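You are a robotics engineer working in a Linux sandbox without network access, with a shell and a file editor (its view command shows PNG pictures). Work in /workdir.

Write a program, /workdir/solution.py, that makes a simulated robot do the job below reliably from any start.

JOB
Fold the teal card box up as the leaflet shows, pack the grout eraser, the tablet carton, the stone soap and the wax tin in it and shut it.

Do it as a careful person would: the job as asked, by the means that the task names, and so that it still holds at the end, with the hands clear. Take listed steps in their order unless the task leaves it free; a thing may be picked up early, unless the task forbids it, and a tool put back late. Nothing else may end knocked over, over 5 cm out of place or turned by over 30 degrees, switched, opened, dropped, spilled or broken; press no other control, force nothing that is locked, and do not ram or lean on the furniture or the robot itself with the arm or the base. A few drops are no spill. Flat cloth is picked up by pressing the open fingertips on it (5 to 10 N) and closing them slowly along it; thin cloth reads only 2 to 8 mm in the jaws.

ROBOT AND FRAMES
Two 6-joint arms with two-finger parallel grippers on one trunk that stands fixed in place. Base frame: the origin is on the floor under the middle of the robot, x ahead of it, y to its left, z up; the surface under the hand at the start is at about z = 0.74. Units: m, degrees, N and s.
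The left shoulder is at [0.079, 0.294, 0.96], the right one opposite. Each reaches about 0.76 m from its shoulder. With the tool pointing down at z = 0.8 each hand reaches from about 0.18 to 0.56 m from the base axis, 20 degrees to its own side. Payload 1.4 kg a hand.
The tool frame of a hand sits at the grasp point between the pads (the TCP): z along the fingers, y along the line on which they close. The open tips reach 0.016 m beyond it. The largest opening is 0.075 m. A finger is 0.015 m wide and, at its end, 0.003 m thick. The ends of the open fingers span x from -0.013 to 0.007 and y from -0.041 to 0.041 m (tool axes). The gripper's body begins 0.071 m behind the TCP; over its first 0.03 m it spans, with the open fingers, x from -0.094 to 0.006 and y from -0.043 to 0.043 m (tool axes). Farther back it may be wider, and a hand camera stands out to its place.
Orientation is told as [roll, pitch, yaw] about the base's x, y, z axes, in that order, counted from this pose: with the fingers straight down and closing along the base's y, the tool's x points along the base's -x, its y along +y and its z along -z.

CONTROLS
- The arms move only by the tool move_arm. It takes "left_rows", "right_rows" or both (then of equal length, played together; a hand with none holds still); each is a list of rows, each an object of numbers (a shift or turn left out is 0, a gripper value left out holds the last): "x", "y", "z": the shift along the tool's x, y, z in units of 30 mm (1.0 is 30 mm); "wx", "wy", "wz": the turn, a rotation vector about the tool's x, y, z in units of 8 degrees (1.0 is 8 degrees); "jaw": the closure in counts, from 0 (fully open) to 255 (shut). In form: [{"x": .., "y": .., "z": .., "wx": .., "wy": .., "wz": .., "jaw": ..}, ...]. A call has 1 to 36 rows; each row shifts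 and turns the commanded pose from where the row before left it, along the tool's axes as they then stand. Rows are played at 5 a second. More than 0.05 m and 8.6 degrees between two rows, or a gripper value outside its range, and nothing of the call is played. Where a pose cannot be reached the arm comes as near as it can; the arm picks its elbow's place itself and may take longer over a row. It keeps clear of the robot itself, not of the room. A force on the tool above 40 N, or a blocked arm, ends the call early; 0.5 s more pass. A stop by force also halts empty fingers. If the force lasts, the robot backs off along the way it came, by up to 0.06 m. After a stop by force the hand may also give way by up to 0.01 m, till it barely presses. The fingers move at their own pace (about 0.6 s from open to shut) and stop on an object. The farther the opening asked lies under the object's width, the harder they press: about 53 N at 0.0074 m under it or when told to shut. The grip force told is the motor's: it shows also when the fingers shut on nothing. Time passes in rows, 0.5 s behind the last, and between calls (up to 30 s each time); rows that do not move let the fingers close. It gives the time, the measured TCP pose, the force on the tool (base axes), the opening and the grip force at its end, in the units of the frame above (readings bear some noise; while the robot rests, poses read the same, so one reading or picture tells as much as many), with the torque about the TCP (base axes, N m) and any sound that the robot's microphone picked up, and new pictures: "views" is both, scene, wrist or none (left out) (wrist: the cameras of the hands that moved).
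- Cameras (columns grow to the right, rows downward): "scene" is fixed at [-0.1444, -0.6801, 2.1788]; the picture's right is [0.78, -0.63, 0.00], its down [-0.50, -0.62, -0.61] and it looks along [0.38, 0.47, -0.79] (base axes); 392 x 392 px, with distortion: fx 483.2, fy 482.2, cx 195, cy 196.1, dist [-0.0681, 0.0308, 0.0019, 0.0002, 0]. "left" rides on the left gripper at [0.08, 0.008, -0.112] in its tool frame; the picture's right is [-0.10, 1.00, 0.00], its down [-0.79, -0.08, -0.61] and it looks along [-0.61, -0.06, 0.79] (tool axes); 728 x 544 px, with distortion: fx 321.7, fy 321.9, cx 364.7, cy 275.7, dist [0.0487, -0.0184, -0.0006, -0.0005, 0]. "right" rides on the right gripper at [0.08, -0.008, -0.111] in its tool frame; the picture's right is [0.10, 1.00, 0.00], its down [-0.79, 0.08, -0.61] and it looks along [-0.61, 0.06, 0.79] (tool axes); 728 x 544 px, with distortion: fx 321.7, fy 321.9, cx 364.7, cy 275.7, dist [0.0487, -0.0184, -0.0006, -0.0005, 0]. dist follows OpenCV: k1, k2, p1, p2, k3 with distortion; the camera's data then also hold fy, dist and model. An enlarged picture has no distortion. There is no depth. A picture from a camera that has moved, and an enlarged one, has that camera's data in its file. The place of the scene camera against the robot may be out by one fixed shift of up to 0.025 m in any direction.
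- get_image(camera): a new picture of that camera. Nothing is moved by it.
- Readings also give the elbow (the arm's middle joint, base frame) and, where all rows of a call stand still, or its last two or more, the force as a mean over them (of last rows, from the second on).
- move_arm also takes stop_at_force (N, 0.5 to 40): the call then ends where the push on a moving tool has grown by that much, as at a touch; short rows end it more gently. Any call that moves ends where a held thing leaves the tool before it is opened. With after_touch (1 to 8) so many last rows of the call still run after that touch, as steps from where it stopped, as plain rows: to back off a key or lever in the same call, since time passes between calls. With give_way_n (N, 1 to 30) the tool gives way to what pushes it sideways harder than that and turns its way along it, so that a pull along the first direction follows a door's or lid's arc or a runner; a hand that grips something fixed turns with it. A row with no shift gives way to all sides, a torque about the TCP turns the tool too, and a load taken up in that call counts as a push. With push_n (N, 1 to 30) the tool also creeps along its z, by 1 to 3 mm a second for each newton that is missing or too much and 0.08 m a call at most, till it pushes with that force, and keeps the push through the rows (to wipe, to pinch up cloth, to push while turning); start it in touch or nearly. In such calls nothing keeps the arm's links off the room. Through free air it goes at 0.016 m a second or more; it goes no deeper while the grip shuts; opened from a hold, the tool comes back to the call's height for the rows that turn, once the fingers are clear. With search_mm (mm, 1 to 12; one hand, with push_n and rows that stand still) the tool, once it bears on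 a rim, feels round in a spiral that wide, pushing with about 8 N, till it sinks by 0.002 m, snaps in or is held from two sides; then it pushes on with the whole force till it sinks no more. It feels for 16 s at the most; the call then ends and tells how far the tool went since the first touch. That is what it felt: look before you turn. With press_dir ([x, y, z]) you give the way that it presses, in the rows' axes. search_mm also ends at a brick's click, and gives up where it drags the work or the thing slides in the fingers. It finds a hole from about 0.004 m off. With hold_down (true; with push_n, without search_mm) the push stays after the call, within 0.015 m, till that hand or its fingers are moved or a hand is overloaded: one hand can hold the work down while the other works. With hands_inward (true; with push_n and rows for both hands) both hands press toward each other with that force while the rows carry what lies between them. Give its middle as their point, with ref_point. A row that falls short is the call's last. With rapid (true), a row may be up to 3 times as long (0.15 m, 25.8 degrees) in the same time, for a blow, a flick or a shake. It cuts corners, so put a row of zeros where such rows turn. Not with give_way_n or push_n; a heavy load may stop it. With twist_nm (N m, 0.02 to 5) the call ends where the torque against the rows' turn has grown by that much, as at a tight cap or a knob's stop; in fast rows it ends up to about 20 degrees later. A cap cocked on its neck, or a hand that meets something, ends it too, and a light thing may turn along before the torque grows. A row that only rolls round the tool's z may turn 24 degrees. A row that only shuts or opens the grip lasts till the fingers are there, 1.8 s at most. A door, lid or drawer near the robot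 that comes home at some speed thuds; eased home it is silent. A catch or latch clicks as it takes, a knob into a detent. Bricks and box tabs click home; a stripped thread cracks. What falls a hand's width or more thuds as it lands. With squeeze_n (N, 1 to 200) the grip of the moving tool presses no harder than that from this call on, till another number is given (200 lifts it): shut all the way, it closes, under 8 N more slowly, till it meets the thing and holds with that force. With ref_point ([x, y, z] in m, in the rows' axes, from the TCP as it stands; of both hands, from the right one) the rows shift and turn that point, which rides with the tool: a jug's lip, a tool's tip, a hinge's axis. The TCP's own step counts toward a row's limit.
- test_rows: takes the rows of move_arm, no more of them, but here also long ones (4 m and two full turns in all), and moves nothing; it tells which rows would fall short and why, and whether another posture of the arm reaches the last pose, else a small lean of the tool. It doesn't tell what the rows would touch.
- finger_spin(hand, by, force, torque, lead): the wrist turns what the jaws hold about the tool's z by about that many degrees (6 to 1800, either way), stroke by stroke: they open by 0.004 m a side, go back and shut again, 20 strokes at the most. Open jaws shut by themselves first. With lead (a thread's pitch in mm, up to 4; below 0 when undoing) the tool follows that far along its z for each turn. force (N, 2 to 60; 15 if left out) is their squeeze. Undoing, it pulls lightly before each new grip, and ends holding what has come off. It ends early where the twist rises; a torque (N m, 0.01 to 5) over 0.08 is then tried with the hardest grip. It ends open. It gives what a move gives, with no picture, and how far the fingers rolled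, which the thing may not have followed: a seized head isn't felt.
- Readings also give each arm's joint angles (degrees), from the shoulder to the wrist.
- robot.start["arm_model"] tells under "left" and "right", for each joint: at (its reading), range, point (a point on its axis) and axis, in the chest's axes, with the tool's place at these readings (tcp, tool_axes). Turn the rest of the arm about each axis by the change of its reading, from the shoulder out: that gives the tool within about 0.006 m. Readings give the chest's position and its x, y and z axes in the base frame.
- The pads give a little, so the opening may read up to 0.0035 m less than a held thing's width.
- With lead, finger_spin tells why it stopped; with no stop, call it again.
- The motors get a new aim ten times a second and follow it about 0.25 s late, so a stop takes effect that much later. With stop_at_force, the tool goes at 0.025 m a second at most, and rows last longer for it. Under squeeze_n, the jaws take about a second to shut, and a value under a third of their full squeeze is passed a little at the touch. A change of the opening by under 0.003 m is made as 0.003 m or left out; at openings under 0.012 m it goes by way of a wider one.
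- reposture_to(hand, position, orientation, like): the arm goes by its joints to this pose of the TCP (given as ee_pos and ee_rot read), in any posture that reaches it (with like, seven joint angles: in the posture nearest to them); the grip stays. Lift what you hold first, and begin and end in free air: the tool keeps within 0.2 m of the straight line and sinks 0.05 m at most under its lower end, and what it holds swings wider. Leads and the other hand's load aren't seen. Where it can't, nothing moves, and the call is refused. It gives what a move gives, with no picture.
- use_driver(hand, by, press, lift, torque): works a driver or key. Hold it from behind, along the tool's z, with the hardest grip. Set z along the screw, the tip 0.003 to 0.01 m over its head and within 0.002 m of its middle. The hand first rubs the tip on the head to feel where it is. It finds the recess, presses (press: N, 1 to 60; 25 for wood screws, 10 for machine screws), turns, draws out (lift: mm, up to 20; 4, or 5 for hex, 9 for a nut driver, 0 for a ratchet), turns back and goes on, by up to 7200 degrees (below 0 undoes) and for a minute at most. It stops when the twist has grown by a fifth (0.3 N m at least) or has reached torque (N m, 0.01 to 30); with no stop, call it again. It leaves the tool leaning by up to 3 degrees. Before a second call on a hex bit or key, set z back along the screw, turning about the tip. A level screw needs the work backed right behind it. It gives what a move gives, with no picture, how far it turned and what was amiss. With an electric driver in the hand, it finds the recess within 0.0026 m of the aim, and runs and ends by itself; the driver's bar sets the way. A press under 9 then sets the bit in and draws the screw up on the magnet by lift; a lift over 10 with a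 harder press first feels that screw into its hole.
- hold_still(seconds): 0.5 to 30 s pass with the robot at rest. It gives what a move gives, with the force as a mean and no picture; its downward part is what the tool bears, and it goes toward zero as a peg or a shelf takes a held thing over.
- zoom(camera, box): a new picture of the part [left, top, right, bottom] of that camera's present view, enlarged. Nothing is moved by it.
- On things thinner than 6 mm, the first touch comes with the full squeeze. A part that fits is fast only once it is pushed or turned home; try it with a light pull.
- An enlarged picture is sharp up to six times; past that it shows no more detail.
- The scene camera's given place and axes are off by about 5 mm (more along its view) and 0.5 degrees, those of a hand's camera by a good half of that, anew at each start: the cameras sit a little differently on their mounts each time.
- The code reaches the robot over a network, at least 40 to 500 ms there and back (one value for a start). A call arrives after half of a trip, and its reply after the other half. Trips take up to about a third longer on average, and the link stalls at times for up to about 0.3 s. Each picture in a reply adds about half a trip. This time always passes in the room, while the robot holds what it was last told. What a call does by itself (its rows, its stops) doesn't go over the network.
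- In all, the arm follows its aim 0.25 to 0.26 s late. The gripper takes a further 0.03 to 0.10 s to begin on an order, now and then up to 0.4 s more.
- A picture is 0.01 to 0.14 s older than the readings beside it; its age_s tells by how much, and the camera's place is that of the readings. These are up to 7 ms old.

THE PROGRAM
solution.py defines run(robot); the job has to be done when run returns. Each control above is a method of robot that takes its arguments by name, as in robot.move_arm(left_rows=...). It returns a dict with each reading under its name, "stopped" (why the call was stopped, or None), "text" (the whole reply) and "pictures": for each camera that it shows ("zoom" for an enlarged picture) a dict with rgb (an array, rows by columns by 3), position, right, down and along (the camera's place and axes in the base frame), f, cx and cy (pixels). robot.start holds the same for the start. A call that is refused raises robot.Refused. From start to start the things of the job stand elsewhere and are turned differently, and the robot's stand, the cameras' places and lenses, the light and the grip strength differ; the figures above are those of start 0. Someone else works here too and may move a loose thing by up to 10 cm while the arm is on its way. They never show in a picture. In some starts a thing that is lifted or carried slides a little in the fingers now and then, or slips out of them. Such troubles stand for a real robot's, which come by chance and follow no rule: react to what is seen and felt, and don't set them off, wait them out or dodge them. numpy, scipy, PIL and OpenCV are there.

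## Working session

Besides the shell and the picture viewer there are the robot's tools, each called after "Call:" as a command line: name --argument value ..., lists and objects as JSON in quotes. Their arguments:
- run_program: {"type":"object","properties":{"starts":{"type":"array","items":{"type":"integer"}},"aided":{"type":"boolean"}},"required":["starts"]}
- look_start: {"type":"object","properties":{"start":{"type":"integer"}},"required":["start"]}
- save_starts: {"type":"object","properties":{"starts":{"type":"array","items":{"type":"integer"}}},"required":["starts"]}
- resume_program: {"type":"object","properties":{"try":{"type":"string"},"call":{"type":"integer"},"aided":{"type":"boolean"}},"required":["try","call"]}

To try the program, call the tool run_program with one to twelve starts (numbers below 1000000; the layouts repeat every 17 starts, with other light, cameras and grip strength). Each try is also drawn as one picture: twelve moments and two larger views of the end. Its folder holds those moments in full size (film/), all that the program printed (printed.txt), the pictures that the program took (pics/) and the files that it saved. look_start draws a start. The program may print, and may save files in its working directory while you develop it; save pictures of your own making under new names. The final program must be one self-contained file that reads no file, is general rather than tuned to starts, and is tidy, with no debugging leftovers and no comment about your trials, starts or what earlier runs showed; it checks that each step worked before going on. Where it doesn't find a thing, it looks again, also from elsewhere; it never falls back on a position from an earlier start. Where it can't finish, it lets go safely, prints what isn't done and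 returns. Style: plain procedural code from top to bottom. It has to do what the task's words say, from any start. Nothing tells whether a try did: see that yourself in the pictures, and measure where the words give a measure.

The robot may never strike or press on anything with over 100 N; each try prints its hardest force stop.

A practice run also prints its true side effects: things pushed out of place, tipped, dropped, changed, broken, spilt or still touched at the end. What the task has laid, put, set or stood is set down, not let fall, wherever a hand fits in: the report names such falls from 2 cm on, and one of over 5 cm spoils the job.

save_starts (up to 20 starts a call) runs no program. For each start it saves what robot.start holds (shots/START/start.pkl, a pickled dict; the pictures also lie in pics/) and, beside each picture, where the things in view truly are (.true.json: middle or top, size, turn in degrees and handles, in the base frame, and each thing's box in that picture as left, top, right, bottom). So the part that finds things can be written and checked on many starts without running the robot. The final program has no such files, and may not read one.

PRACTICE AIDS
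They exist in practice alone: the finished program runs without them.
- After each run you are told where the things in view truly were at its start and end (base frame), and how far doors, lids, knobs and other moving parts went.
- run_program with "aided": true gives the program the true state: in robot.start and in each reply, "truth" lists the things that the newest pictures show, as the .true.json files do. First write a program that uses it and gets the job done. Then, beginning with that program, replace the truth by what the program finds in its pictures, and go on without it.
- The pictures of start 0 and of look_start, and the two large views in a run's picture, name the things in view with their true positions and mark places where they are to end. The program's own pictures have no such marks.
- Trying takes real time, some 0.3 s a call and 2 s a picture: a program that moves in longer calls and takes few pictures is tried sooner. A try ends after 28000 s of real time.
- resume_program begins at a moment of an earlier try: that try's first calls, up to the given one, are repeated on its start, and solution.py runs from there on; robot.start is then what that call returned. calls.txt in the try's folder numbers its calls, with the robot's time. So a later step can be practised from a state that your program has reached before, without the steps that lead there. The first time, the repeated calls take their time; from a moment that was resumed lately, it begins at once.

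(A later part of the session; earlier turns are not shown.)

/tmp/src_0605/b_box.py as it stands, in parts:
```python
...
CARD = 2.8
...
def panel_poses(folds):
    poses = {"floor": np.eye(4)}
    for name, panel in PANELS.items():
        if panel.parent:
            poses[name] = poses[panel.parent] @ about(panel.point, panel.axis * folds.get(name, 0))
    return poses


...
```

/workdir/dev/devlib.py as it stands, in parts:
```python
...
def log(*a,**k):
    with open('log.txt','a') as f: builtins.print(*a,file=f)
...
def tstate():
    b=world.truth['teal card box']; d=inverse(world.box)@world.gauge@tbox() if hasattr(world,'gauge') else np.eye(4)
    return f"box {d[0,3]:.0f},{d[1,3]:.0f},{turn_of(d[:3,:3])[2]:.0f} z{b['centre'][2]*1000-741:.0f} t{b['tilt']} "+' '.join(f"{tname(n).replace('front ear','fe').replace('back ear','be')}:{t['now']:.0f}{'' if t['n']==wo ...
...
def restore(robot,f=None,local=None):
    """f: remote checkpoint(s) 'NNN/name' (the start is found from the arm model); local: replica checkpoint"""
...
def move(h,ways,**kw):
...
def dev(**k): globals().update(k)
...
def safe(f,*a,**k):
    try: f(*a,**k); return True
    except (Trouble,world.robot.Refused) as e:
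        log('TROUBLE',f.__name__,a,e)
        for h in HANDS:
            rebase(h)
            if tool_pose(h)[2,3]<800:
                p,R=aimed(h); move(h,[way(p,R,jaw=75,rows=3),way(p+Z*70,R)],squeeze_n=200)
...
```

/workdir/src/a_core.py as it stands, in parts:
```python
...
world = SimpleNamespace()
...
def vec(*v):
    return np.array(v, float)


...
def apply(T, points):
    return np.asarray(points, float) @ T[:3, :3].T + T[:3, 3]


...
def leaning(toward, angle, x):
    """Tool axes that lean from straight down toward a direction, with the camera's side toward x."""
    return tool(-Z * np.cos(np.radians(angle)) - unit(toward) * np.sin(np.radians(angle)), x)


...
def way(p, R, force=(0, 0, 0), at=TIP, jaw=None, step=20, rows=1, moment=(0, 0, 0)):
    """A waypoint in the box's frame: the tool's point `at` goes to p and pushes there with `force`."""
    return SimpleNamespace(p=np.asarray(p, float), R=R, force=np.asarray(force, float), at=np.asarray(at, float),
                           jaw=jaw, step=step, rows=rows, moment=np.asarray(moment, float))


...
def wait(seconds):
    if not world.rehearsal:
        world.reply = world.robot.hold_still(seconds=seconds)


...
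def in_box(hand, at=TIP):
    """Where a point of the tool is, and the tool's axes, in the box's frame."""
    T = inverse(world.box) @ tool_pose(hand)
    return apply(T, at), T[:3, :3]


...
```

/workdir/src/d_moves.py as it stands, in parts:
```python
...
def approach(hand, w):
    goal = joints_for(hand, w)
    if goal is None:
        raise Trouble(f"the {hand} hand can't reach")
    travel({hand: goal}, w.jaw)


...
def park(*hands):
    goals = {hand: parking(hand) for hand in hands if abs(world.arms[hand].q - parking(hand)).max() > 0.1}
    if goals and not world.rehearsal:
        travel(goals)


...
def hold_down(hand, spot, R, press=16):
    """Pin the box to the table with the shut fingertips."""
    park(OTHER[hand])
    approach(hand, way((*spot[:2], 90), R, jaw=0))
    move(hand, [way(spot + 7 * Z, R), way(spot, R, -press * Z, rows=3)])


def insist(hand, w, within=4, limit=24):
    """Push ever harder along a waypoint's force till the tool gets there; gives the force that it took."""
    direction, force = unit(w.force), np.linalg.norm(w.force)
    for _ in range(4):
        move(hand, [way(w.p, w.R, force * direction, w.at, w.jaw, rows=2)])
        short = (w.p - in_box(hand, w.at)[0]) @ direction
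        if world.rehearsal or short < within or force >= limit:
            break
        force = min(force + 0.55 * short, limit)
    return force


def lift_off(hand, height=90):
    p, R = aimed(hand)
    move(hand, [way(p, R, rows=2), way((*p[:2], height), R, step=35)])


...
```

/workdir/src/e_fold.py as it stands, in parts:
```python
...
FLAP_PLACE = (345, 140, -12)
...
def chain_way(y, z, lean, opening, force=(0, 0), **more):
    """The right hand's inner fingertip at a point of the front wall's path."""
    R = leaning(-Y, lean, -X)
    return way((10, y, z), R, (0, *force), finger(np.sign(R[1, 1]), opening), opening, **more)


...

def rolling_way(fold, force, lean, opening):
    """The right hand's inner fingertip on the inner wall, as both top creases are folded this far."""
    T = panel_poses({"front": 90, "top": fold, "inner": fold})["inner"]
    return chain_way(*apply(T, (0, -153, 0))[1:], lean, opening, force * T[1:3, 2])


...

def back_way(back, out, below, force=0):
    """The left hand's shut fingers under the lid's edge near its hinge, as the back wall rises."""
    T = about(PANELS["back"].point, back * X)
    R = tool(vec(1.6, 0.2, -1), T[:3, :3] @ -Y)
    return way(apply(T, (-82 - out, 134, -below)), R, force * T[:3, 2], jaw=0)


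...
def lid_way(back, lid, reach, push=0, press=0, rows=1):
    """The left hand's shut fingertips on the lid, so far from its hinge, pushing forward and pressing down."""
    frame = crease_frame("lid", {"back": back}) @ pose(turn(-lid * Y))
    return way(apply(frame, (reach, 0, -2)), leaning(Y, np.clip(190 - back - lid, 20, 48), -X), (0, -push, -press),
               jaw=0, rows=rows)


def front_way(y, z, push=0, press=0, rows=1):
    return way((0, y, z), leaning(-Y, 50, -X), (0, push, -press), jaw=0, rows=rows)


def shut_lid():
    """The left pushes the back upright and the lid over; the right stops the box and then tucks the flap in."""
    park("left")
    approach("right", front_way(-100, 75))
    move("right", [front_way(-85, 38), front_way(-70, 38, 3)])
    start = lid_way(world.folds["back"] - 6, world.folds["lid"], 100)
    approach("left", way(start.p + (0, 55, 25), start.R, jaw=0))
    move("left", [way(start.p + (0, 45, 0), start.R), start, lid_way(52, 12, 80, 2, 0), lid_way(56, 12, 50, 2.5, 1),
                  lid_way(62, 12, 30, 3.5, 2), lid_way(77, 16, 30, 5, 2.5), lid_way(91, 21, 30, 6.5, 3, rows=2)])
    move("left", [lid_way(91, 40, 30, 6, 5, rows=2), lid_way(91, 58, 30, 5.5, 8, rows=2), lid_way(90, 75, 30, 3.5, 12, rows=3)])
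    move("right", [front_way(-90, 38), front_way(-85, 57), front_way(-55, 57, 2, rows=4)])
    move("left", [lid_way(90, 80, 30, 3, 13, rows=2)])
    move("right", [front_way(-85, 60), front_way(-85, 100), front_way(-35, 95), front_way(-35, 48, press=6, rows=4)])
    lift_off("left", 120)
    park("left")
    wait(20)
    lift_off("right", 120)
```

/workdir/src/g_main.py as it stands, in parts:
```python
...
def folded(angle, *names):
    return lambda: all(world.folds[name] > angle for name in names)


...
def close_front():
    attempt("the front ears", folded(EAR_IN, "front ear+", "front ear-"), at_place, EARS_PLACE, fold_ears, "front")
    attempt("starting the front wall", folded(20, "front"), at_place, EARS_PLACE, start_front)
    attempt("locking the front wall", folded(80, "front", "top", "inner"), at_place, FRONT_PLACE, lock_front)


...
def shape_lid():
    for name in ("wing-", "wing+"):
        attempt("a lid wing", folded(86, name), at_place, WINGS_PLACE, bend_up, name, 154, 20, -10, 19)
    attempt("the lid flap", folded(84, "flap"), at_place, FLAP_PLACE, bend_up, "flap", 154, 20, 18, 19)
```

```bash
cd /workdir; cat dev/logs.sh; for s in 0 6 13; do echo == $s; grep -E 'lock_front|insist|let_go|FAILED|TEXT|PRINT' runs/039_start$s/log.txt | sed -n '/lock_front/,$p' | cut -c1-230 | head -32; done
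```

```text
#!/bin/bash
# logs.sh RUN [grep pattern] [width]
date; for R in /workdir/runs/$1*; do echo "== $(basename $R)"; grep -E "${2:-.}" $R/log.txt | cut -c1-${3:-170}; grep -A12 Traceback $R/printed.txt | tail -4; done
== 0
113 lock_front r [10 -30 64] e[0 2 3] r[0 -1 0] F[-1 -5 8] w36 g0 | box 0,0,-0 z0 t0 inner:10 be-:-12 be+:-13 top:51 | 
114 insist r [10 -27 49] e[-3 -30 -31] r[-7 1 0] F[0 0 0] w50 g0 | box 0,0,-0 z0 t0 front:45 be-:-12 be+:-13 top:23 | 
115 insist r [10 -34 27] e[-5 -33 -19] r[-6 2 1] F[-3 -2 10] w44 g1 | box 0,0,-0 z0 t0 front:40 be-:-12 be+:-15 top:23 | 
116 lock_front r [10 -63 17] e[-3 -5 2] r[-1 0 1] F[0 1 5] w2 g53 | box 0,-1,1 z0 t0 inner:-4 be-:-12 be+:-13 top:8 | 
117 let_go r [10 -63 82] e[-2 -4 -2] r[-1 0 0] F[-4 -5 -1] w36 g0 | box 0,-1,1 z0 t0 front:67 be-:-12 be+:-13 top:24 | 
125 lock_front r [10 -30 64] e[0 6 8] r[1 -1 0] F[-1 -3 9] w36 g0 | box 0,0,-0 z0 t0 inner:4 be-:-12 be+:-13 top:44 | 
126 insist r [10 -27 49] e[4 -7 9] r[-1 0 0] F[-1 -5 13] w50 g0 | box 0,0,-0 z0 t0 front:73 be-:-12 be+:-13 top:22 | 
127 insist r [10 -27 49] e[-6 -33 -39] r[-9 1 0] F[2 1 7] w50 g0 | box 0,0,-0 z0 t0 front:39 be-:-12 be+:-13 top:22 | 
128 insist r [10 -34 27] e[-6 -35 -20] r[-7 2 1] F[-1 5 13] w45 g4 | box 0,0,-0 z0 t0 front:40 be-:-12 be+:-13 top:22 | 
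129 lock_front r [10 -63 17] e[-9 -20 -5] r[-4 3 0] F[-3 -5 3] w33 g53 | box 0,-1,-0 z0 t0 front:58 be-:-12 be+:-13 top:23 | 
130 let_go r [10 -63 82] e[-1 -4 -8] r[-1 0 0] F[0 -1 -1] w36 g0 | box 0,-1,-0 z0 t0 front:66 be-:-12 be+:-13 top:24 | 
FAILED locking the front wall
== 6
139 lock_front r [10 -30 64] e[0 1 3] r[0 0 0] F[-3 -7 8] w36 g0 | box 0,0,-0 z0 t0 inner:10 be-:-12 be+:-13 top:52 | 
140 insist r [10 -27 49] e[1 -2 -10] r[-1 0 0] F[-1 0 5] w50 g2 | box 0,0,-0 z0 t0 front:84 inner:14 be-:-12 be+:-16 | 
141 insist r [10 -34 27] e[1 -14 -16] r[-3 0 0] F[0 4 6] w44 g0 | box 0,0,-0 z0 t0 inner:63 be-:-12 be+:-16 | 
142 lock_front r [10 -63 17] e[1 -2 -6] r[0 0 0] F[2 3 1] w8 g58 | box -1,-2,-0 z0 t0 inner:107 be-:-12 be+:-14 top:73 | 
143 let_go r [10 -63 82] e[2 -2 0] r[0 0 0] F[-1 -1 -2] w36 g0 | box -1,-2,-0 z0 t0 inner:105 be-:-12 be+:-14 top:74 | 
151 lock_front r [10 -59 18] e[2 -8 -3] r[-1 0 0] F[-1 -5 0] w0 g40 | box -0,1,-0 z0 t0 inner:102 be-:-12 be+:-14 top:77 | 
152 insist r [10 -27 49] e[0 -33 -36] r[-8 0 -1] F[-1 -5 3] w50 g0 | box 1,9,1 z0 t0 inner:100 be-:-12 be+:-15 top:78 | 
153 insist r [10 -34 27] e[0 -34 -19] r[-7 1 -1] F[-2 0 8] w44 g0 | box 1,9,1 z0 t0 inner:100 be-:-12 be+:-15 top:78 | 
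154 lock_front r [10 -63 17] e[-1 -13 -16] r[-3 0 0] F[0 -1 0] w0 g44 | box 1,9,1 z0 t0 inner:100 be-:-12 be+:-15 top:78 | 
155 let_go r [10 -63 82] e[5 -4 0] r[-1 -1 0] F[2 4 0] w36 g0 | box 1,9,1 z0 t0 inner:99 be-:-12 be+:-16 top:80 | 
FAILED locking the front wall
== 13
233 lock_front r [10 -30 64] e[0 2 4] r[0 -1 0] F[-3 -5 8] w36 g0 | box -1,-0,0 z0 t0 inner:10 be-:-12 be+:-12 top:51 | 
234 insist r [10 -27 49] e[1 -2 -11] r[-1 0 0] F[-3 -3 6] w51 g1 | box -1,-0,0 z0 t0 front:82 inner:18 be-:-12 be+:-12 | 
235 insist r [10 -34 27] e[1 -14 -16] r[-3 0 0] F[0 4 8] w44 g0 | box -1,-1,0 z0 t0 inner:71 be-:-12 be+:-12 | 
236 lock_front r [10 -63 17] e[0 -2 -9] r[0 0 -1] F[-1 -2 0] w8 g49 | box -1,-3,0 z0 t0 inner:102 be-:-12 be+:-12 top:78 | 
237 let_go r [10 -63 82] e[1 -3 -6] r[-1 0 0] F[-3 -5 0] w35 g0 | box -1,-3,0 z0 t0 inner:101 be-:-12 be+:-12 top:78 | 
247 lock_front r [10 -59 17] e[2 -7 -4] r[-1 0 0] F[-4 -6 2] w0 g46 | box -0,1,0 z0 t0 inner:100 be-:-12 be+:-12 top:79 | 
248 insist r [10 -27 49] e[0 -30 -35] r[-7 0 -1] F[-1 -3 2] w50 g0 | box 1,12,1 z0 t0 inner:100 be-:-12 be+:-12 top:79 | 
249 insist r [10 -34 27] e[1 -31 -18] r[-6 1 -1] F[-1 2 7] w44 g0 | box 1,12,1 z0 t0 inner:100 be-:-12 be+:-12 top:79 | 
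250 lock_front r [10 -63 17] e[1 -12 -16] r[-2 0 0] F[1 2 0] w0 g45 | box 1,12,1 z0 t0 inner:100 be-:-12 be+:-12 top:79 | 
   TEXT heard: click, click
251 let_go r [10 -63 82] e[2 -7 -8] r[-1 0 0] F[2 3 -1] w36 g0 | box 1,12,1 z0 t0 inner:100 be-:-12 be+:-12 top:80 | 
FAILED locking the front wall
```

```bash
cd /workdir; for s in 3 7; do echo == $s; tail -22 runs/039_start$s/log.txt | cut -c1-230; done
```

```text
== 3
  SURVEY [370. 488.] -82 box -3,0,0 z1 t0 side+:25 t 197.1 n 111
113 bend l [69 0 13] e[1 3 8] r[1 -1 1] F[2 -2 8] w3 g56 | box 9,1,1 z0 t0 be+:-6 fe+:-6 side+:142 | 
115 bend l [89 0 81] e[0 1 1] r[0 0 1] F[0 1 -2] w30 g0 | box 12,-2,2 z1 t0 be+:-13 fe+:-13 | 
  SURVEY [370. 476.] -80 box 12,-2,2 z1 t0 be+:-13 fe+:-13 t 234.5 n 119
121 take l [87 0 15] e[1 -3 -1] r[0 0 0] F[0 0 2] w2 g56 | box 2,-0,0 z0 t0 be+:-13 fe+:-13 | 
122 shift_box l [248 -29 15] e[0 0 0] r[0 0 0] F[0 1 0] w2 g56 | box 161,-16,-6 z1 t0 be+:-13 fe+:-13 | 
123 let_go l [89 0 80] e[0 0 1] r[0 0 0] F[-1 -1 -1] w36 g0 | box -1,3,0 z1 t0 be+:-13 fe+:-13 | 
  SURVEY [382. 315.] -86 box -1,3,0 z1 t0 be+:-13 fe+:-13 t 249.8 n 127
129 pry l [-99 0 7] e[1 -2 -1] r[0 0 0] F[0 1 1] w75 g0 | box -0,0,0 z1 t0 be+:-13? fe+:-13? | 
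134 pry l [-99 0 1] e[-2 -5 -3] r[-1 0 -1] F[-1 1 16] w62 g11 | box -2,-1,0 z0 t0 be+:-13? fe+:-13? | 
135 pry l [-68 0 3] e[4 -4 -9] r[-1 -1 1] F[-2 1 17] w39 g0 | box 2,-0,1 z0 t0 side-:24 be+:-13? fe+:-13 | 
136 pry l [-68 0 48] e[1 1 1] r[0 0 0] F[1 -1 0] w75 g0 | box 6,-1,1 z0 t0 side-:24 be+:-13? fe+:-13? | 
  SURVEY [381. 309.] -85 box 6,-1,1 z0 t0 side-:24 be+:-13? fe+:-13? t 274.0 n 140
142 bend l [-69 0 13] e[-1 3 8] r[0 1 0] F[-1 -2 10] w3 g56 | box -9,3,0 z0 t0 be-:-6 fe-:-6 side-:141 be+:-13 fe+:-12 | 
144 bend l [-89 0 81] e[0 1 1] r[0 0 0] F[0 0 -1] w30 g0 | box -10,2,0 z0 t0 be-:-13 fe-:-12 be+:-13? fe+:-12 | 
  SURVEY [382. 319.] -85 box -10,2,0 z0 t0 be-:-13 fe-:-12 be+:-13? fe+:-12 t 310.9 n 148
CKPT raise_sides 148 t 310.9 real 829
PRINT Trouble with the front ears: there is no room
  SURVEY [382. 319.] -85 box -0,0,0 z0 t0 be-:-13 fe-:-12 be+:-13 fe+:-12 t 316.4 n 152
PRINT Trouble with the front ears: there is no room
  SURVEY [382. 319.] -85 box -0,0,0 z0 t0 be-:-13 fe-:-12 be+:-13 fe+:-12? t 321.8 n 156
FAILED the front ears
== 7
129 back_off l [-99 -92 161] e[-2 1 -1] r[0 1 -1] F[-2 0 -2] w59 g0 | box 0,0,-0 z1 t0 be-:-21 fe-:-20 be+:-22 | 
   TEXT stopped in row 3 (right hand): the arm was blocked; the commanded pose is now the measured one
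130 back_off r [-3 -149 1] e[0 6 7] r[2 0 1] F[1 0 -1] w0 g45 | box 0,0,-0 z1 t0 be-:-21 fe-:-20 be+:-22 | 
131 back_off r [-3 -149 10] e[1 -5 -6] r[-2 0 -1] F[1 2 -1] w0 g45 | box -0,-2,-0 z1 t0 be-:-21 fe-:-20 be+:-22 | 
132 back_off r [-3 -177 31] e[-1 -6 -8] r[-3 0 0] F[0 2 -2] w0 g45 | box -0,-2,-0 z1 t0 be-:-21 fe-:-20 be+:-22 | 
133 back_off r [-3 -177 91] e[0 -2 -7] r[-2 0 0] F[-1 0 -2] w0 g45 | box -0,-2,-0 z1 t0 be-:-21 fe-:-20 be+:-22 | 
  SURVEY [374. 248.] -20 box -0,-2,-0 z1 t0 be-:-21 fe-:-20 be+:-22 t 320.8 n 138
141 hold_down r [0 -148 3] e[-2 -5 -5] r[-1 -1 0] F[0 -7 20] w0 g45 | box 0,0,-0 z1 t0 be-:-21 fe-:-20 be+:-22 | 
   TEXT left hand out of reach, approached as far as the arm can: row 2 (row 2: the arm would meet the robot's body; short by 0.003 m and 0.0 degrees)
143 turn_ear l [-73 -37 28] e[-27 -55 27] r[-1 0 -174] F[-1 0 2] w34 g0 | box 0,0,-0 z1 t0 be-:-21 fe-:-20 be+:-22 | 
PRINT Trouble with the front ears: out of reach
144 back_off l [-100 -92 58] e[-2 1 -1] r[0 0 0] F[0 0 -1] w59 g0 | box 0,0,-0 z1 t0 be-:-21 fe-:-20 be+:-22 | 
145 back_off l [-100 -92 67] e[-2 1 -1] r[0 0 0] F[0 1 -2] w59 g0 | box 0,0,-0 z1 t0 be-:-21 fe-:-20 be+:-22 | 
146 back_off l [-99 -91 102] e[-2 1 -2] r[0 0 0] F[-2 0 -1] w59 g0 | box 0,0,-0 z1 t0 be-:-21 fe-:-20 be+:-22 | 
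147 back_off l [-99 -91 162] e[-2 0 -2] r[0 0 0] F[0 1 -2] w59 g0 | box 0,0,-0 z1 t0 be-:-21 fe-:-20 be+:-22 | 
   TEXT stopped in row 3 (right hand): the arm was blocked; the commanded pose is now the measured one
148 back_off r [-2 -152 1] e[-1 7 6] r[3 0 1] F[1 1 0] w0 g45 | box 0,0,-0 z1 t0 be-:-21 fe-:-20 be+:-22 | 
149 back_off r [-2 -152 10] e[-1 -5 -6] r[-2 0 0] F[0 1 -2] w0 g45 | box 1,-2,-0 z1 t0 be-:-21 fe-:-20 be+:-22 | 
150 back_off r [-2 -180 32] e[-1 -7 -9] r[-3 0 -1] F[1 2 -3] w0 g45 | box 1,-2,-0 z1 t0 be-:-21 fe-:-20 be+:-22 | 
151 back_off r [-2 -180 92] e[0 -2 -6] r[-2 -1 0] F[-1 -1 -1] w0 g45 | box 1,-2,-0 z1 t0 be-:-21 fe-:-20 be+:-22 | 
  SURVEY [374. 246.] -20 box 1,-2,-0 z1 t0 be-:-21 fe-:-20 be+:-22 t 351.4 n 156
FAILED the front ears
```

```bash
cd /workdir; grep -H -i "click" runs/039_start*/log.txt | cut -c1-200; for s in 6 10 8 2; do echo == $s; sed -n '/start_front/,$p' runs/039_start$s/log.txt | grep -vE 'carry|take|shift_box|lift_off|start_front|back_off' | cut -c1-200 | sed 's/ be[+-]:-[0-9]*?*//g; s/ z0 t0//' | head -26; done
```

```text
runs/039_start13/log.txt:   TEXT heard: click, click
== 6
127 let_go l [-89 32 78] e[1 2 -1] r[1 0 0] F[0 -1 0] w36 g0 | box 3,4,0 z1 t0 front:39 | 
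  SURVEY [403. 251.] -20 box 3,4,0 z1 t0 front:39 t 347.4 n 129
133 let_go l [-89 0 80] e[2 -1 -1] r[0 0 0] F[0 1 -2] w36 g0 | box 2,3,0 z1 t0 front:39 | 
  SURVEY [366. 142.] -8 box 2,3,0 z1 t0 front:39 t 359.8 n 135
137 hold_down l [0 28 3] e[-4 1 -1] r[0 1 0] F[-1 2 16] w0 g44 | box 0,0,-0 front:39 | 
139 lock_front r [10 -30 64] e[0 1 3] r[0 0 0] F[-3 -7 8] w36 g0 | box 0,0,-0 inner:10 top:52 | 
140 insist r [10 -27 49] e[1 -2 -10] r[-1 0 0] F[-1 0 5] w50 g2 | box 0,0,-0 front:84 inner:14 | 
141 insist r [10 -34 27] e[1 -14 -16] r[-3 0 0] F[0 4 6] w44 g0 | box 0,0,-0 inner:63 | 
142 lock_front r [10 -63 17] e[1 -2 -6] r[0 0 0] F[2 3 1] w8 g58 | box -1,-2,-0 inner:107 top:73 | 
143 let_go r [10 -63 82] e[2 -2 0] r[0 0 0] F[-1 -1 -2] w36 g0 | box -1,-2,-0 inner:105 top:74 | 
  SURVEY [365. 139.] -8 box -1,-3,-0 inner:104 top:74 t 384.8 n 147
149 hold_down l [0 28 3] e[-3 0 -2] r[0 1 0] F[0 1 16] w0 g44 | box -0,0,-0 inner:104 top:74 | 
151 lock_front r [10 -59 18] e[2 -8 -3] r[-1 0 0] F[-1 -5 0] w0 g40 | box -0,1,-0 inner:102 top:77 | 
152 insist r [10 -27 49] e[0 -33 -36] r[-8 0 -1] F[-1 -5 3] w50 g0 | box 1,9,1 inner:100 top:78 | 
153 insist r [10 -34 27] e[0 -34 -19] r[-7 1 -1] F[-2 0 8] w44 g0 | box 1,9,1 inner:100 top:78 | 
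154 lock_front r [10 -63 17] e[-1 -13 -16] r[-3 0 0] F[0 -1 0] w0 g44 | box 1,9,1 inner:100 top:78 | 
155 let_go r [10 -63 82] e[5 -4 0] r[-1 -1 0] F[2 4 0] w36 g0 | box 1,9,1 inner:99 top:80 | 
  SURVEY [366. 144.] -8 box 0,5,-0 inner:99 top:80 t 409.4 n 159
FAILED locking the front wall
== 10
106 let_go l [-87 32 78] e[2 1 0] r[0 0 0] F[0 -1 -1] w36 g0 | box -1,4,1 front:38 | 
  SURVEY [413. 261.] -19 box -1,4,1 front:38 t 275.6 n 108
112 let_go l [-87 0 80] e[1 1 -1] r[0 0 0] F[0 0 -2] w36 g0 | box 2,8,1 front:38 | 
  SURVEY [380. 148.] -9 box 2,8,1 front:38 t 286.2 n 114
116 hold_down l [0 28 3] e[-4 1 -1] r[1 0 -1] F[-2 0 15] w0 g38 | box 0,-1,-0 front:38 | 
118 lock_front r [10 -30 64] e[2 -2 5] r[0 -1 -1] F[0 -5 9] w36 g0 | box 0,-1,-0 inner:12 top:51 | 
119 insist r [10 -27 49] e[2 -4 -9] r[-1 -1 0] F[-1 -2 5] w50 g2 | box 0,-1,-0 inner:16 | 
120 insist r [10 -34 27] e[3 -15 -12] r[-3 0 0] F[-1 1 7] w45 g2 | box 0,-1,-0 inner:61 | 
121 lock_front r [10 -63 17] e[2 0 -4] r[1 0 0] F[5 5 2] w8 g50 | box 0,-2,-0 inner:110 top:70 | 
122 let_go r [10 -63 82] e[1 -2 -2] r[0 0 0] F[-3 -4 -1] w36 g0 | box 0,-2,-0 inner:108 top:70 | 
  SURVEY [380. 146.] -9 box 0,-2,-0 z1 t0 front:51 inner:62 top:51 t 308.1 n 126
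128 hold_down l [0 28 3] e[-1 2 -2] r[0 1 0] F[0 1 15] w0 g38 | box 0,0,-0 front:51 inner:62 top:51 | 
130 lock_front r [10 -35 42] e[-1 12 9] r[3 -1 0] F[-3 -4 1] w0 g34 | box 0,0,-0 front:51 inner:62 top:51 | 
131 insist r [10 -27 49] e[0 5 -7] r[1 -1 1] F[0 3 6] w50 g0 | box 0,0,-0 inner:84 top:57 | 
132 insist r [10 -34 27] e[-1 8 -1] r[1 -1 1] F[-2 5 8] w43 g0 | box 0,-1,-0 inner:99 top:53 | 
133 insist r [10 -34 27] e[-2 5 -8] r[0 -1 2] F[1 11 10] w43 g0 | box -0,-6,-0 inner:107 top:53 | 
134 lock_front r [10 -63 17] e[-1 -3 -8] r[0 0 0] F[4 5 3] w1 g50 | box -0,-6,-0 front:14 inner:62 top:51 | 
135 let_go r [10 -63 82] e[1 1 1] r[0 0 0] F[-2 -2 -1] w36 g0 | box -0,-6,-0 front:14 inner:57 top:45 | 
  SURVEY [379. 140.] -9 box -0,-6,-0 front:14 inner:57 top:45? t 330.6 n 139
FAILED locking the front wall
== 8
122 let_go l [-89 32 78] e[-1 -1 0] r[0 0 0] F[-2 -2 0] w36 g0 | box -3,2,0 z1 t0 front:40 | 
  SURVEY [402. 256.] -20 box -3,2,0 z1 t0 front:40 t 321.0 n 124
128 let_go l [-89 0 80] e[-1 -2 1] r[0 0 0] F[-1 0 -1] w36 g0 | box -1,4,0 z1 t0 front:40 | 
  SURVEY [371. 141.] -9 box -1,4,0 z1 t0 front:40 t 331.8 n 130
132 hold_down l [0 28 3] e[-7 0 -3] r[0 0 -1] F[1 2 16] w0 g45 | box 0,0,0 front:39 | 
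134 lock_front r [10 -30 64] e[1 2 3] r[0 -1 0] F[-3 -5 9] w36 g0 | box 0,0,0 inner:10 top:52 | 
   TEXT stopped in row 2 (right hand): the force on the tool passed its limit at 40 N (the readings are from after the stop); the commanded pose is now the measured one
135 insist r [10 -27 49] e[-7 -30 -36] r[-8 1 0] F[0 1 0] w50 g0 | box 0,0,0 front:37 top:23 | 
PRINT Trouble with locking the front wall: stopped in row 2 (right hand): the force on the tool passed its limit at 40 N (the readings are from after the stop); the commanded pose is now the measured 
  SURVEY [371. 144.] -9 box -0,3,0 z1 t0 front:44 top:23 t 356.4 n 146
148 hold_down l [0 28 3] e[-2 4 -3] r[2 0 0] F[-1 0 18] w0 g46 | box 0,-1,0 front:44 top:23 | 
150 lock_front r [10 -30 64] e[1 3 8] r[1 -1 0] F[-2 -4 8] w36 g0 | box 0,-1,0 inner:3 top:40 | 
151 insist r [10 -27 49] e[3 -23 -6] r[-5 0 -1] F[0 0 3] w50 g0 | box 0,-1,0 front:48 top:24 | 
152 insist r [10 -34 27] e[-5 -32 -17] r[-7 2 0] F[-1 -1 9] w45 g2 | box 0,0,0 front:39 top:23 | 
153 lock_front r [10 -63 17] e[-7 -17 -5] r[-4 2 1] F[0 -3 4] w33 g60 | box 0,0,0 front:58 top:26 | 
154 let_go r [10 -63 82] e[-1 -6 -13] r[-2 1 0] F[-1 -3 -2] w36 g0 | box 0,0,0 front:65 top:25 | 
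  SURVEY [371. 143.] -9 box 0,-1,0 front:47 top:23 t 378.4 n 158
FAILED locking the front wall
== 2
117 let_go l [-87 32 78] e[-1 2 1] r[1 0 0] F[0 0 -1] w36 g0 | box -3,5,1 z1 t0 front:40 lid:4? | 
  SURVEY [401. 267.] -18 box -3,5,1 z1 t0 front:40 lid:4? t 297.6 n 119
123 let_go l [-86 0 80] e[0 0 2] r[0 0 0] F[-1 0 -1] w36 g0 | box -0,5,1 z1 t0 front:39 lid:4? | 
  SURVEY [371. 148.] -8 box -0,5,1 z1 t0 front:39 lid:4? t 308.3 n 125
127 hold_down l [0 28 3] e[-4 5 -3] r[1 1 0] F[1 1 15] w0 g42 | box 0,0,-0 front:39 | 
129 lock_front r [10 -30 64] e[1 2 4] r[1 -1 0] F[-1 -4 7] w36 g0 | box 0,0,-0 inner:10 top:51 | 
130 insist r [10 -27 49] e[-8 -31 -36] r[-8 2 0] F[0 0 0] w50 g1 | box 0,0,-0 front:38 inner:2 top:25 | 
131 insist r [10 -34 27] e[-7 -32 -18] r[-6 2 1] F[-3 -2 10] w44 g2 | box 0,0,-0 front:40 top:23 | 
132 lock_front r [10 -63 17] e[-9 -17 -5] r[-3 2 0] F[3 2 5] w33 g54 | box 0,0,-0 front:57 inner:2 top:26 | 
133 let_go r [10 -63 82] e[3 -2 3] r[0 0 0] F[2 1 0] w36 g0 | box 0,0,-0 front:66 inner:2 top:25 | 
  SURVEY [371. 147.] -8 box 0,-1,-0 front:45 top:23 t 329.5 n 137
139 hold_down l [0 28 3] e[-5 3 -3] r[1 1 0] F[1 0 15] w0 g42 | box 0,0,-0 front:44 top:23 | 
141 lock_front r [10 -30 64] e[-1 -3 4] r[0 0 0] F[-1 -4 6] w36 g0 | box 0,0,-0 top:26 | 
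142 insist r [10 -27 49] e[-7 -31 -36] r[-8 2 0] F[-2 0 0] w50 g1 | box 0,0,-0 front:41 inner:2 top:25 | 
143 insist r [10 -34 27] e[-7 -32 -17] r[-7 2 1] F[-3 -3 10] w44 g1 | box 0,0,-0 front:40 top:22 | 
144 lock_front r [10 -63 17] e[-8 -22 -4] r[-4 2 1] F[1 -1 6] w33 g55 | box 0,0,-0 front:61 top:16 | 
145 let_go r [10 -63 82] e[0 -4 -5] r[-1 0 0] F[1 -1 0] w36 g1 | box 0,0,-0 front:65 inner:2 top:25 | 
  SURVEY [371. 147.] -8 box 0,0,-0 front:46 top:23 t 350.8 n 149
FAILED locking the front wall
```

```bash
cd /workdir; for s in 0 2 3 6 7 8 10 13; do echo == $s; grep -E 'SURVEY|TEXT|PRINT|CKPT' runs/039_start$s/log.txt | sed '/CKPT raise_sides/q' | sed 's/ [fb]e[+-]:-[0-9]*?*//g; s/ z. t0//; s/  SURVEY//' | cut -c1-120 | tr '\n' ';'; echo; done
```

```text
== 0
CKPT cal 32 t 35.5 real 122; [410. 208.] -112 box 1,-1,-0 side+:19 t 54.2 n 40; [409. 196.] -111 box 12,4,1 t 87.1 n 46; [404. 186.] -110 box 11,-1,1 side-:26 t 104.5 n 55; [407. 189.] -111 box -4,2,-1 t 137.4 n 61;CKPT raise_sides 61 t 137.4 real 383;
== 2
CKPT cal 32 t 36.7 real 125; [388. 313.] -117 box -154,-41,-5  t 46.8 n 36; [372. 237.] -95 box 75,20,22  t 56.1 n 40; [371. 236.] -95 box 1,-1,-0 side+:16 t 74.0 n 49; [377. 222.] -95 box 13,7,-0 t 107.5 n 55; [377. 225.] -95 box -3,-0,-0 side-:2 t 127.2 n 66; [377. 219.] -94 box 6,1,1 side-:27 t 146.4 n 77; [381. 225.] -94 box -6,4,-0 t 179.8 n 83;CKPT raise_sides 83 t 179.8 real 513;
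== 3
CKPT cal 26 t 34.3 real 109; [473. 329.] 3 box 114,32,9  t 48.0 n 32; [337. 369.] -32 box -134,47,-35  t 62.1 n 38; [449. 375.] -28 box 92,64,4  t 73.3 n 44; [456. 340.] -26 box 23,-28,2  t 83.3 n 50; [377. 393.] -49 box -94,13,-23  t 96.9 n 56; [424. 359.] -46 box 56,13,3  t 107.2 n 62; [373. 484.] -81 box -125,50,-35  t 121.5 n 68; [371. 481.] -81 box 3,-2,-0 side+:4 t 144.9 n 81; [370. 485.] -82 box -4,-0,-1 side+:25 t 166.8 n 91;   TEXT stopped in row 6 (left hand): the force on the tool passed its limit at 40 N (the readings are from after the st;PRINT Trouble with raising a side: stopped in row 6 (left hand): the force on the tool passed its limit at 40 N (the rea; [370. 485.] -82 box -0,0,0 side+:25 t 181.7 n 101;   TEXT stopped in row 7 (left hand): the force on the tool passed its limit at 40 N (the readings are from after the st;PRINT Trouble with raising a side: stopped in row 7 (left hand): the force on the tool passed its limit at 40 N (the rea; [370. 488.] -82 box -3,0,0 side+:25 t 197.1 n 111; [370. 476.] -80 box 12,-2,2 t 234.5 n 119; [382. 315.] -86 box -1,3,0 t 249.8 n 127; [381. 309.] -85 box 6,-1,1 side-:24 t 274.0 n 140; [382. 319.] -85 box -10,2,0 t 310.9 n 148;CKPT raise_sides 148 t 310.9 real 829;
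== 6
CKPT cal 32 t 47.2 real 137; [387. 279.] -122 box -271,-83,-11  t 60.4 n 36;   TEXT stopped in row 4 (left hand): the force on the tool passed its limit at 40 N (the readings are from after the st;PRINT Trouble with moving the box: stopped in row 4 (left hand): the force on the tool passed its limit at 40 N (the rea; [387. 279.] -122 box 0,-0,0  t 71.5 n 44; [392. 351.] -129 box -64,-34,-7  t 79.6 n 48; [352. 224.] -94 box 124,49,35  t 91.4 n 52; [351. 223.] -94 box 1,-1,-0 side+:22 t 109.6 n 60; [354. 212.] -93 box 11,4,1 t 144.1 n 66; [355. 214.] -93 box -2,1,-0 side-:10 t 165.8 n 77; [352. 199.] -92 box 15,-2,1 side-:32 t 187.7 n 87; [351. 202.] -93 box -3,-1,-1 t 221.8 n 93;CKPT raise_sides 93 t 221.8 real 576;
== 7
CKPT cal 32 t 42.8 real 137; [449. 255.] -9 box 33,72,2  t 56.5 n 38; [355. 288.] -41 box -98,18,-32  t 70.1 n 44; [416. 227.] -39 box 86,-6,2  t 81.4 n 50; [355. 312.] -69 box -101,28,-30  t 95.8 n 56; [354. 314.] -69 box -2,-0,0 side+:16 t 117.7 n 67; [382. 308.] -72 box 16,24,-3 t 155.6 n 75; [380. 308.] -71 box -1,-2,1 side-:4 t 180.7 n 88; [384. 291.] -69 box 17,-2,2 side-:26 t 204.0 n 100; [379. 298.] -70 box -8,-2,-1 t 241.7 n 108;CKPT raise_sides 108 t 241.7 real 661;
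== 8
CKPT cal 32 t 40.0 real 131; [472. 271.] 6 box 64,138,4  t 50.0 n 36; [384. 270.] -24 box -88,8,-30  t 60.3 n 40; [446. 250.] -21 box 65,7,3  t 67.6 n 44; [364. 295.] -47 box -93,13,-26  t 77.7 n 48; [416. 228.] -44 box 84,-8,3  t 85.1 n 52; [363. 317.] -75 box -100,27,-31  t 96.1 n 56; [360. 322.] -76 box -6,-2,-1 side+:24 t 116.0 n 67; [367. 315.] -76 box 8,5,0 t 149.5 n 73; [364. 313.] -75 box 1,-3,1 side-:19 t 167.4 n 82; [364. 325.] -77 box -12,3,-2 t 201.4 n 88;CKPT raise_sides 88 t 201.4 real 554;
== 10
CKPT cal 32 t 36.9 real 121; [421. 254.] -79 box -113,-58,-7  t 46.4 n 36; [399. 294.] -80 box -43,-14,-1  t 53.2 n 40; [400. 295.] -81 box -1,1,-1 side+:26 t 72.8 n 51; [402. 289.] -80 box 6,1,1 t 106.2 n 57; [403. 282.] -79 box 7,-0,1 side-:27 t 124.0 n 66; [402. 284.] -79 box -2,-1,-0 t 157.3 n 72;CKPT raise_sides 72 t 157.3 real 443;
== 13
CKPT cal 32 t 41.2 real 131; [468. 344.] 58 box 229,177,4  t 56.1 n 38; [410. 264.] 24 box -99,7,-34  t 69.5 n 44; [472. 315.] 29 box 77,21,5  t 79.7 n 50; [421. 258.] 10 box -72,-25,-19  t 92.9 n 56; [471. 292.] 14 box 55,25,4  t 102.7 n 62; [384. 283.] -17 box -87,12,-31  t 115.6 n 68; [457. 262.] -13 box 76,1,4  t 125.7 n 74; [412. 270.] -21 box -46,-2,-8  t 139.1 n 80; [456. 250.] -19 box 48,-3,2  t 148.7 n 86; [373. 297.] -46 box -94,17,-27  t 161.8 n 92; [424. 221.] -44 box 90,-16,2  t 172.3 n 98; [369. 345.] -79 box -126,51,-35  t 185.6 n 104; [369. 345.] -79 box 0,0,-0  t 207.9 n 117; [368. 344.] -79 box 1,-1,-0 side+:14 t 228.7 n 128;   TEXT stopped in row 24 (left hand): the held thing left the tool; the commanded pose is now the measured one;PRINT Trouble with raising a side: stopped in row 24 (left hand): the held thing left the tool; the commanded pose is no; [371. 408.] -87 box -62,15,-8 side+:27 t 246.1 n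 138; [370. 402.] -86 box 6,-1,1 t 283.0 n 146; [369. 400.] -85 box 2,-1,1 side-:4 t 305.0 n 158; [370. 387.] -84 box 13,-0,1 side-:27 t 328.1 n 171; [373. 392.] -84 box -5,4,0 t 364.5 n 179;CKPT raise_sides 179 t 364.5 real 968;
```

```bash
cd /workdir; python3 - <<'E'
import re
p='src/e_fold.py'; s=open(p).read()
a=s.index('def rolling_way'); b=s.index('def back_way')
s=s[:a]+'''def rolling_way(fold, lean, opening):
    """The right hand's inner fingertip on the inner wall, as both top creases are folded this far."""
    T = panel_poses({"front": 90, "top": fold, "inner": fold})["inner"]
    return chain_way(*apply(T, (0, -151, 0))[1:], lean, opening, (2 + fold / 10) * T[1:3, 2])


def stand_front():
    """Ways that push the front wall upright and leave the right hand's fingers astride its top."""
    front, top, inner = (world.folds[name] for name in ("front", "top", "inner"))
    if top + inner > 70:
        behind = [apply(panel_poses({"front": a})["front"], (0, -100, -gap))[1:] + (40, 45)
                  for a, gap in ((front, 20), ((front + 90) / 2, 0), (90, 0))]
        return [chain_way(behind[0][0] - 15, 130, 48, 60)] + [chain_way(*spot, 48, 60, (3 * i, 0)) for i, spot in enumerate(behind)]
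    under = [apply(panel_poses({"front": a, "top": top, "inner": inner})["inner"], (0, -150, -gap))[1:]
             for a, gap in ((front, 22), ((front + 85) / 2, 0), (85, 0))]
    return ([chain_way(min(under[0][0], -135) - 25, 85, 32, 0), chain_way(*under[0], 32, 0),
             chain_way(*under[1], 32, 0, (1.5, 1)), chain_way(*under[2], 30, 0, (2.5, 0))]
            + [rolling_way(fold, 30, opening) for fold, opening in ((8, 18), (16, 36), (26, 50)) if fold > (top + inner) / 2])


def lock_front():
    """Push the front over the ears, roll its inner wall down and pinch it in."""
    hold_down("left", vec(0, 28, CARD), leaning(Y, 38, -X), 15)
    ways = stand_front()
    approach("right", ways[0])
    move("right", ways[1:] + [chain_way(-28, 56, 24, 47, (4, -4), rows=2), chain_way(-26, 43, 12, 44, (5, -7), rows=2)])
    force = insist("right", chain_way(-31, 30, 2, 37, (5, -9)), -Z)
    move("right", [chain_way(-40, 24, 0, 28, (5, -force), rows=2), chain_way(-50, 24, 0, 18, (4, -force), rows=2)])
    move("right", [chain_way(-63, 24, 0, 0, (3, -force), rows=4), chain_way(-63, 16, 0, 0, (2, -22), rows=4)], squeeze_n=13)
    p, R = in_box("right")
    move("right", [way(p, R, rows=2), way(p, R, jaw=26, rows=2), way((*p[:2], 62), R), way((10, -61, 62), R, jaw=0, rows=2),
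                   way((10, -61, 48), R), way((10, -61, 47), R, -20 * Z, rows=3)], squeeze_n=200)
    wait(2)
    lift_off("right")
    park("right")
    lift_off("left")


'''+s[b:]
a=s.index('def shut_lid')
s=s[:a]+'''def flap_way(lid, flap, force):
    """The right hand's shut fingertips on the flap, pushing against its spring."""
    T = panel_poses({"back": 90, "lid": lid, "flap": flap})["flap"]
    return way(apply(T, (0, 258, -2)), leaning(-Y, 50, -X), force * T[:3, 2], jaw=0, rows=2)


def shut_lid():
    """The left pushes the back upright and the lid over; the right stops the box and then tucks the flap in."""
    park("left")
    approach("right", front_way(-100, 75))
    move("right", [front_way(-85, 38), front_way(-70, 38, 2)])
    start = lid_way(world.folds["back"] - 6, world.folds["lid"], 100)
    approach("left", way(start.p + (0, 55, 25), start.R, jaw=0))
    move("left", [way(start.p + (0, 45, 0), start.R), start, lid_way(52, 12, 80, 2, 0), lid_way(56, 12, 50, 2.5, 1),
                  lid_way(62, 12, 30, 3.5, 2), lid_way(77, 16, 30, 5, 2.5), lid_way(91, 21, 30, 6.5, 3, rows=2)])
    move("left", [lid_way(91, 40, 30, 6, 4.5, rows=2), lid_way(90, 57, 30, 4, 6.5, rows=2)])
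    move("right", [front_way(-100, 40), front_way(-105, 118), front_way(-75, 122), flap_way(58, 66, 2), flap_way(62, 85, 6)])
    move("left", [lid_way(90, 66, 30, 7, 9, rows=2)])
    force = insist("right", flap_way(66, 103, 9), Y, 3, 16)
    move("right", [flap_way(72, 103, force), flap_way(77, 102, force)])
    move("left", [lid_way(90, 82, 30, 5, 13, rows=2)])
    move("right", [front_way(-62, 54, rows=2), front_way(-85, 60), front_way(-85, 100), front_way(-42, 95),
                   front_way(-42, 60, press=4), front_way(-42, 48, press=9, rows=3)])
    lift_off("left", 120)
    park("left")
    wait(15)
    lift_off("right", 120)
'''
open(p,'w').write(s)
p='src/d_moves.py'; s=open(p).read()
a=s.index('def insist'); b=s.index('def lift_off')
s=s[:a]+'''def insist(hand, w, direction, within=5, limit=20):
    """Push ever harder in a direction till the tool gets to the waypoint; gives the force that it took."""
    force = w.force @ direction
    for _ in range(4):
        move(hand, [way(w.p, w.R, w.force + (force - w.force @ direction) * direction, w.at, w.jaw, rows=2)])
        short = (w.p - in_box(hand, w.at)[0]) @ direction
        if world.rehearsal or short < within or force >= limit:
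            break
        force = min(force + 0.4 * short, limit)
    return force


'''+s[b:]
open(p,'w').write(s)
p='src/g_main.py'; s=open(p).read()
s=s.replace('folded(80, "front", "top", "inner")','folded(76, "front", "top", "inner")').replace('folded(84, "flap"), at_place, FLAP_PLACE, bend_up, "flap", 154, 20, 18, 19','folded(48, "flap"), at_place, FLAP_PLACE, bend_up, "flap", 114, 0.5, 18, 19')
open(p,'w').write(s)
E
cat > dev/n5.py <<'E'
import os
def run(robot):
    restore(robot); dev(SPLIT=1,QUIET=not os.environ.get('V'),HIDE=('side+','side-','front ear+','front ear-'),VIEW=dict(eye=(1,-.15,.25),at=(0,-50,50),span=230))
    safe(lock_front); wait(3); log(tstate())
E
V=1 TOP=140 W=200 dev/rep.sh dev/n5.py 1 365 140 -9 side+=88 side-=88 fe+=91 fe-=91 front=39
```

```text
3 hold_down l [0 28 10] e[-2 -1 -1] r[0 0 0] F[1 0 2] | box 0,-0,0 front:38 | 
4 hold_down l [0 28 3] e[-1 1 1] r[0 0 0] F[1 1 19] w-2 g40 | box -0,-0,0 front:38 | l.f-/floor:16
6 lock_front r [10 -147 35] e[-1 0 -1] r[0 0 0] F[-2 -3 3] | box 0,-0,0 front:38 | l.f-/floor:17
7 lock_front r [10 -107 74] e[1 4 3] r[1 0 0] F[0 -1 -3] | box 0,-0,0 front:60 inner:6 top:7 | l.f-/floor:17 r.f+/inner:1 r.f-/inner:2
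8 lock_front r [10 -75 84] e[1 3 1] r[0 0 0] F[-2 -5 3] | box -0,-0,0 front:77 inner:11 top:13 | l.f-/floor:17 r.f-/inner:2
9 lock_front r [10 -58 85] e[1 1 1] r[0 0 0] F[-2 -6 4] w18 g1 | box -0,-0,-0 front:86 inner:13 top:16 | l.f-/floor:17 r.f-/inner:2 r.f+/inner:3
10 lock_front r [10 -49 81] e[1 4 3] r[1 -1 0] F[0 -3 5] w36 g0 | box -0,-0,-0 front:90 inner:16 top:19 | l.f-/floor:17 r.f+/inner:3
11 lock_front r [10 -39 74] e[1 6 4] r[1 -1 0] F[-2 -5 7] w50 g0 | box -0,-0,-0 front:91 inner:23 top:29 | l.f-/floor:17 r.f+/inner:4
12 lock_front r [10 -28 56] e[1 3 8] r[1 0 0] F[-2 -8 9] w47 g1 | box -0,-0,-0 front:91 inner:25 top:48 | l.f-/floor:18 r.f+/inner:4 r.f-/front:4
13 lock_front r [10 -26 43] e[1 2 4] r[0 0 0] F[-1 -7 10] w44 g1 | box 0,0,0 front:91 inner:36 top:61 | l.f-/floor:18 r.f+/inner:8 r.f-/front:15
14 insist r [10 -31 30] e[1 1 3] r[0 0 0] F[-1 -7 12] w37 g2 | box 0,0,0 front:91 inner:55 top:66 | l.f-/floor:18 r.f+/inner:11 r.f-/front:17 hh57
15 lock_front r [10 -40 24] e[1 1 7] r[0 0 0] F[-1 -7 13] w29 g10 | box 0,0,0 front:91 inner:67 top:66 | l.f-/floor:19 r.f+/inner:8 r.f-/front:15 hh59
16 lock_front r [10 -50 24] e[1 1 7] r[0 0 0] F[1 -2 9] w20 g14 | box 0,0,0 front:90 inner:78 top:71 | l.f-/floor:21 r.f+/inner:12 r.f-/front:21
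17 lock_front r [10 -63 24] e[1 4 6] r[1 0 0] F[1 -1 8] w19 g13 | box 0,0,0 front:89 inner:79 top:73 | l.f-/floor:21 r.f+/inner:12 r.f-/front:17
18 lock_front r [10 -63 16] e[2 1 6] r[0 0 0] F[0 -2 26] w11 g13 | box 0,0,0 front:89 inner:89 top:86 | l.f-/floor:39 r.f+/inner:27 r.f-/front:145
   TEXT click
19 lock_front r [12 -62 22] e[0 -1 0] r[0 0 0] F[0 0 -2] w9 g53 | box 0,0,0 front:90 inner:90 top:90 | l.f-/floor:25 r.f+/inner:92 r.f-/front:109
20 lock_front r [12 -62 22] e[0 -1 0] r[0 0 0] F[0 0 -2] w26 g0 | box 0,0,0 front:90 inner:90 top:90 | l.f-/floor:22 r.f+/inner:53 r.f-/front:35
21 lock_front r [12 -62 62] e[1 1 2] r[0 0 0] F[-1 0 -2] w26 g0 | box 0,0,0 front:90 inner:90 top:90 | l.f-/floor:22
22 lock_front r [10 -61 62] e[1 0 2] r[0 0 0] F[0 -1 -1] | box 0,0,0 front:90 inner:90 top:90 | l.f-/floor:22
23 lock_front r [10 -61 48] e[0 -1 0] r[0 0 0] F[1 0 2] | box 0,0,0 front:90 inner:90 top:90 | l.f-/floor:22 r.f-/top:1 r.f+/top:3
24 lock_front r [10 -61 47] e[0 0 1] r[0 0 0] F[1 0 23] | box 0,0,0 front:91 inner:90 top:91 | l.f-/floor:22 r.f+/top:17 r.f-/top:11
26 lift_off r [10 -61 47] e[0 0 1] r[0 0 0] F[1 0 3] | box 0,0,0 front:90 inner:90 top:90 | l.f-/floor:19 r.f+/top:17 r.f-/top:11
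27 lift_off r [10 -61 90] e[1 2 6] r[1 0 0] F[0 -1 -1] | box 0,0,0 front:90 inner:90 top:90 | l.f-/floor:18 r.f+/top:5
29 lift_off l [0 28 3] e[0 0 1] r[-1 0 0] F[0 2 3] | box 0,0,0 front:90 inner:90 top:90 | l.f-/floor:18
30 lift_off l [0 28 90] e[2 -2 4] r[-1 0 0] F[-1 0 -2] | box 0,0,0 front:90 inner:90 top:90 | l.f-/floor:2
box 0,0,0 front:90 inner:90 top:90
 sim 44 s real 9 s
```

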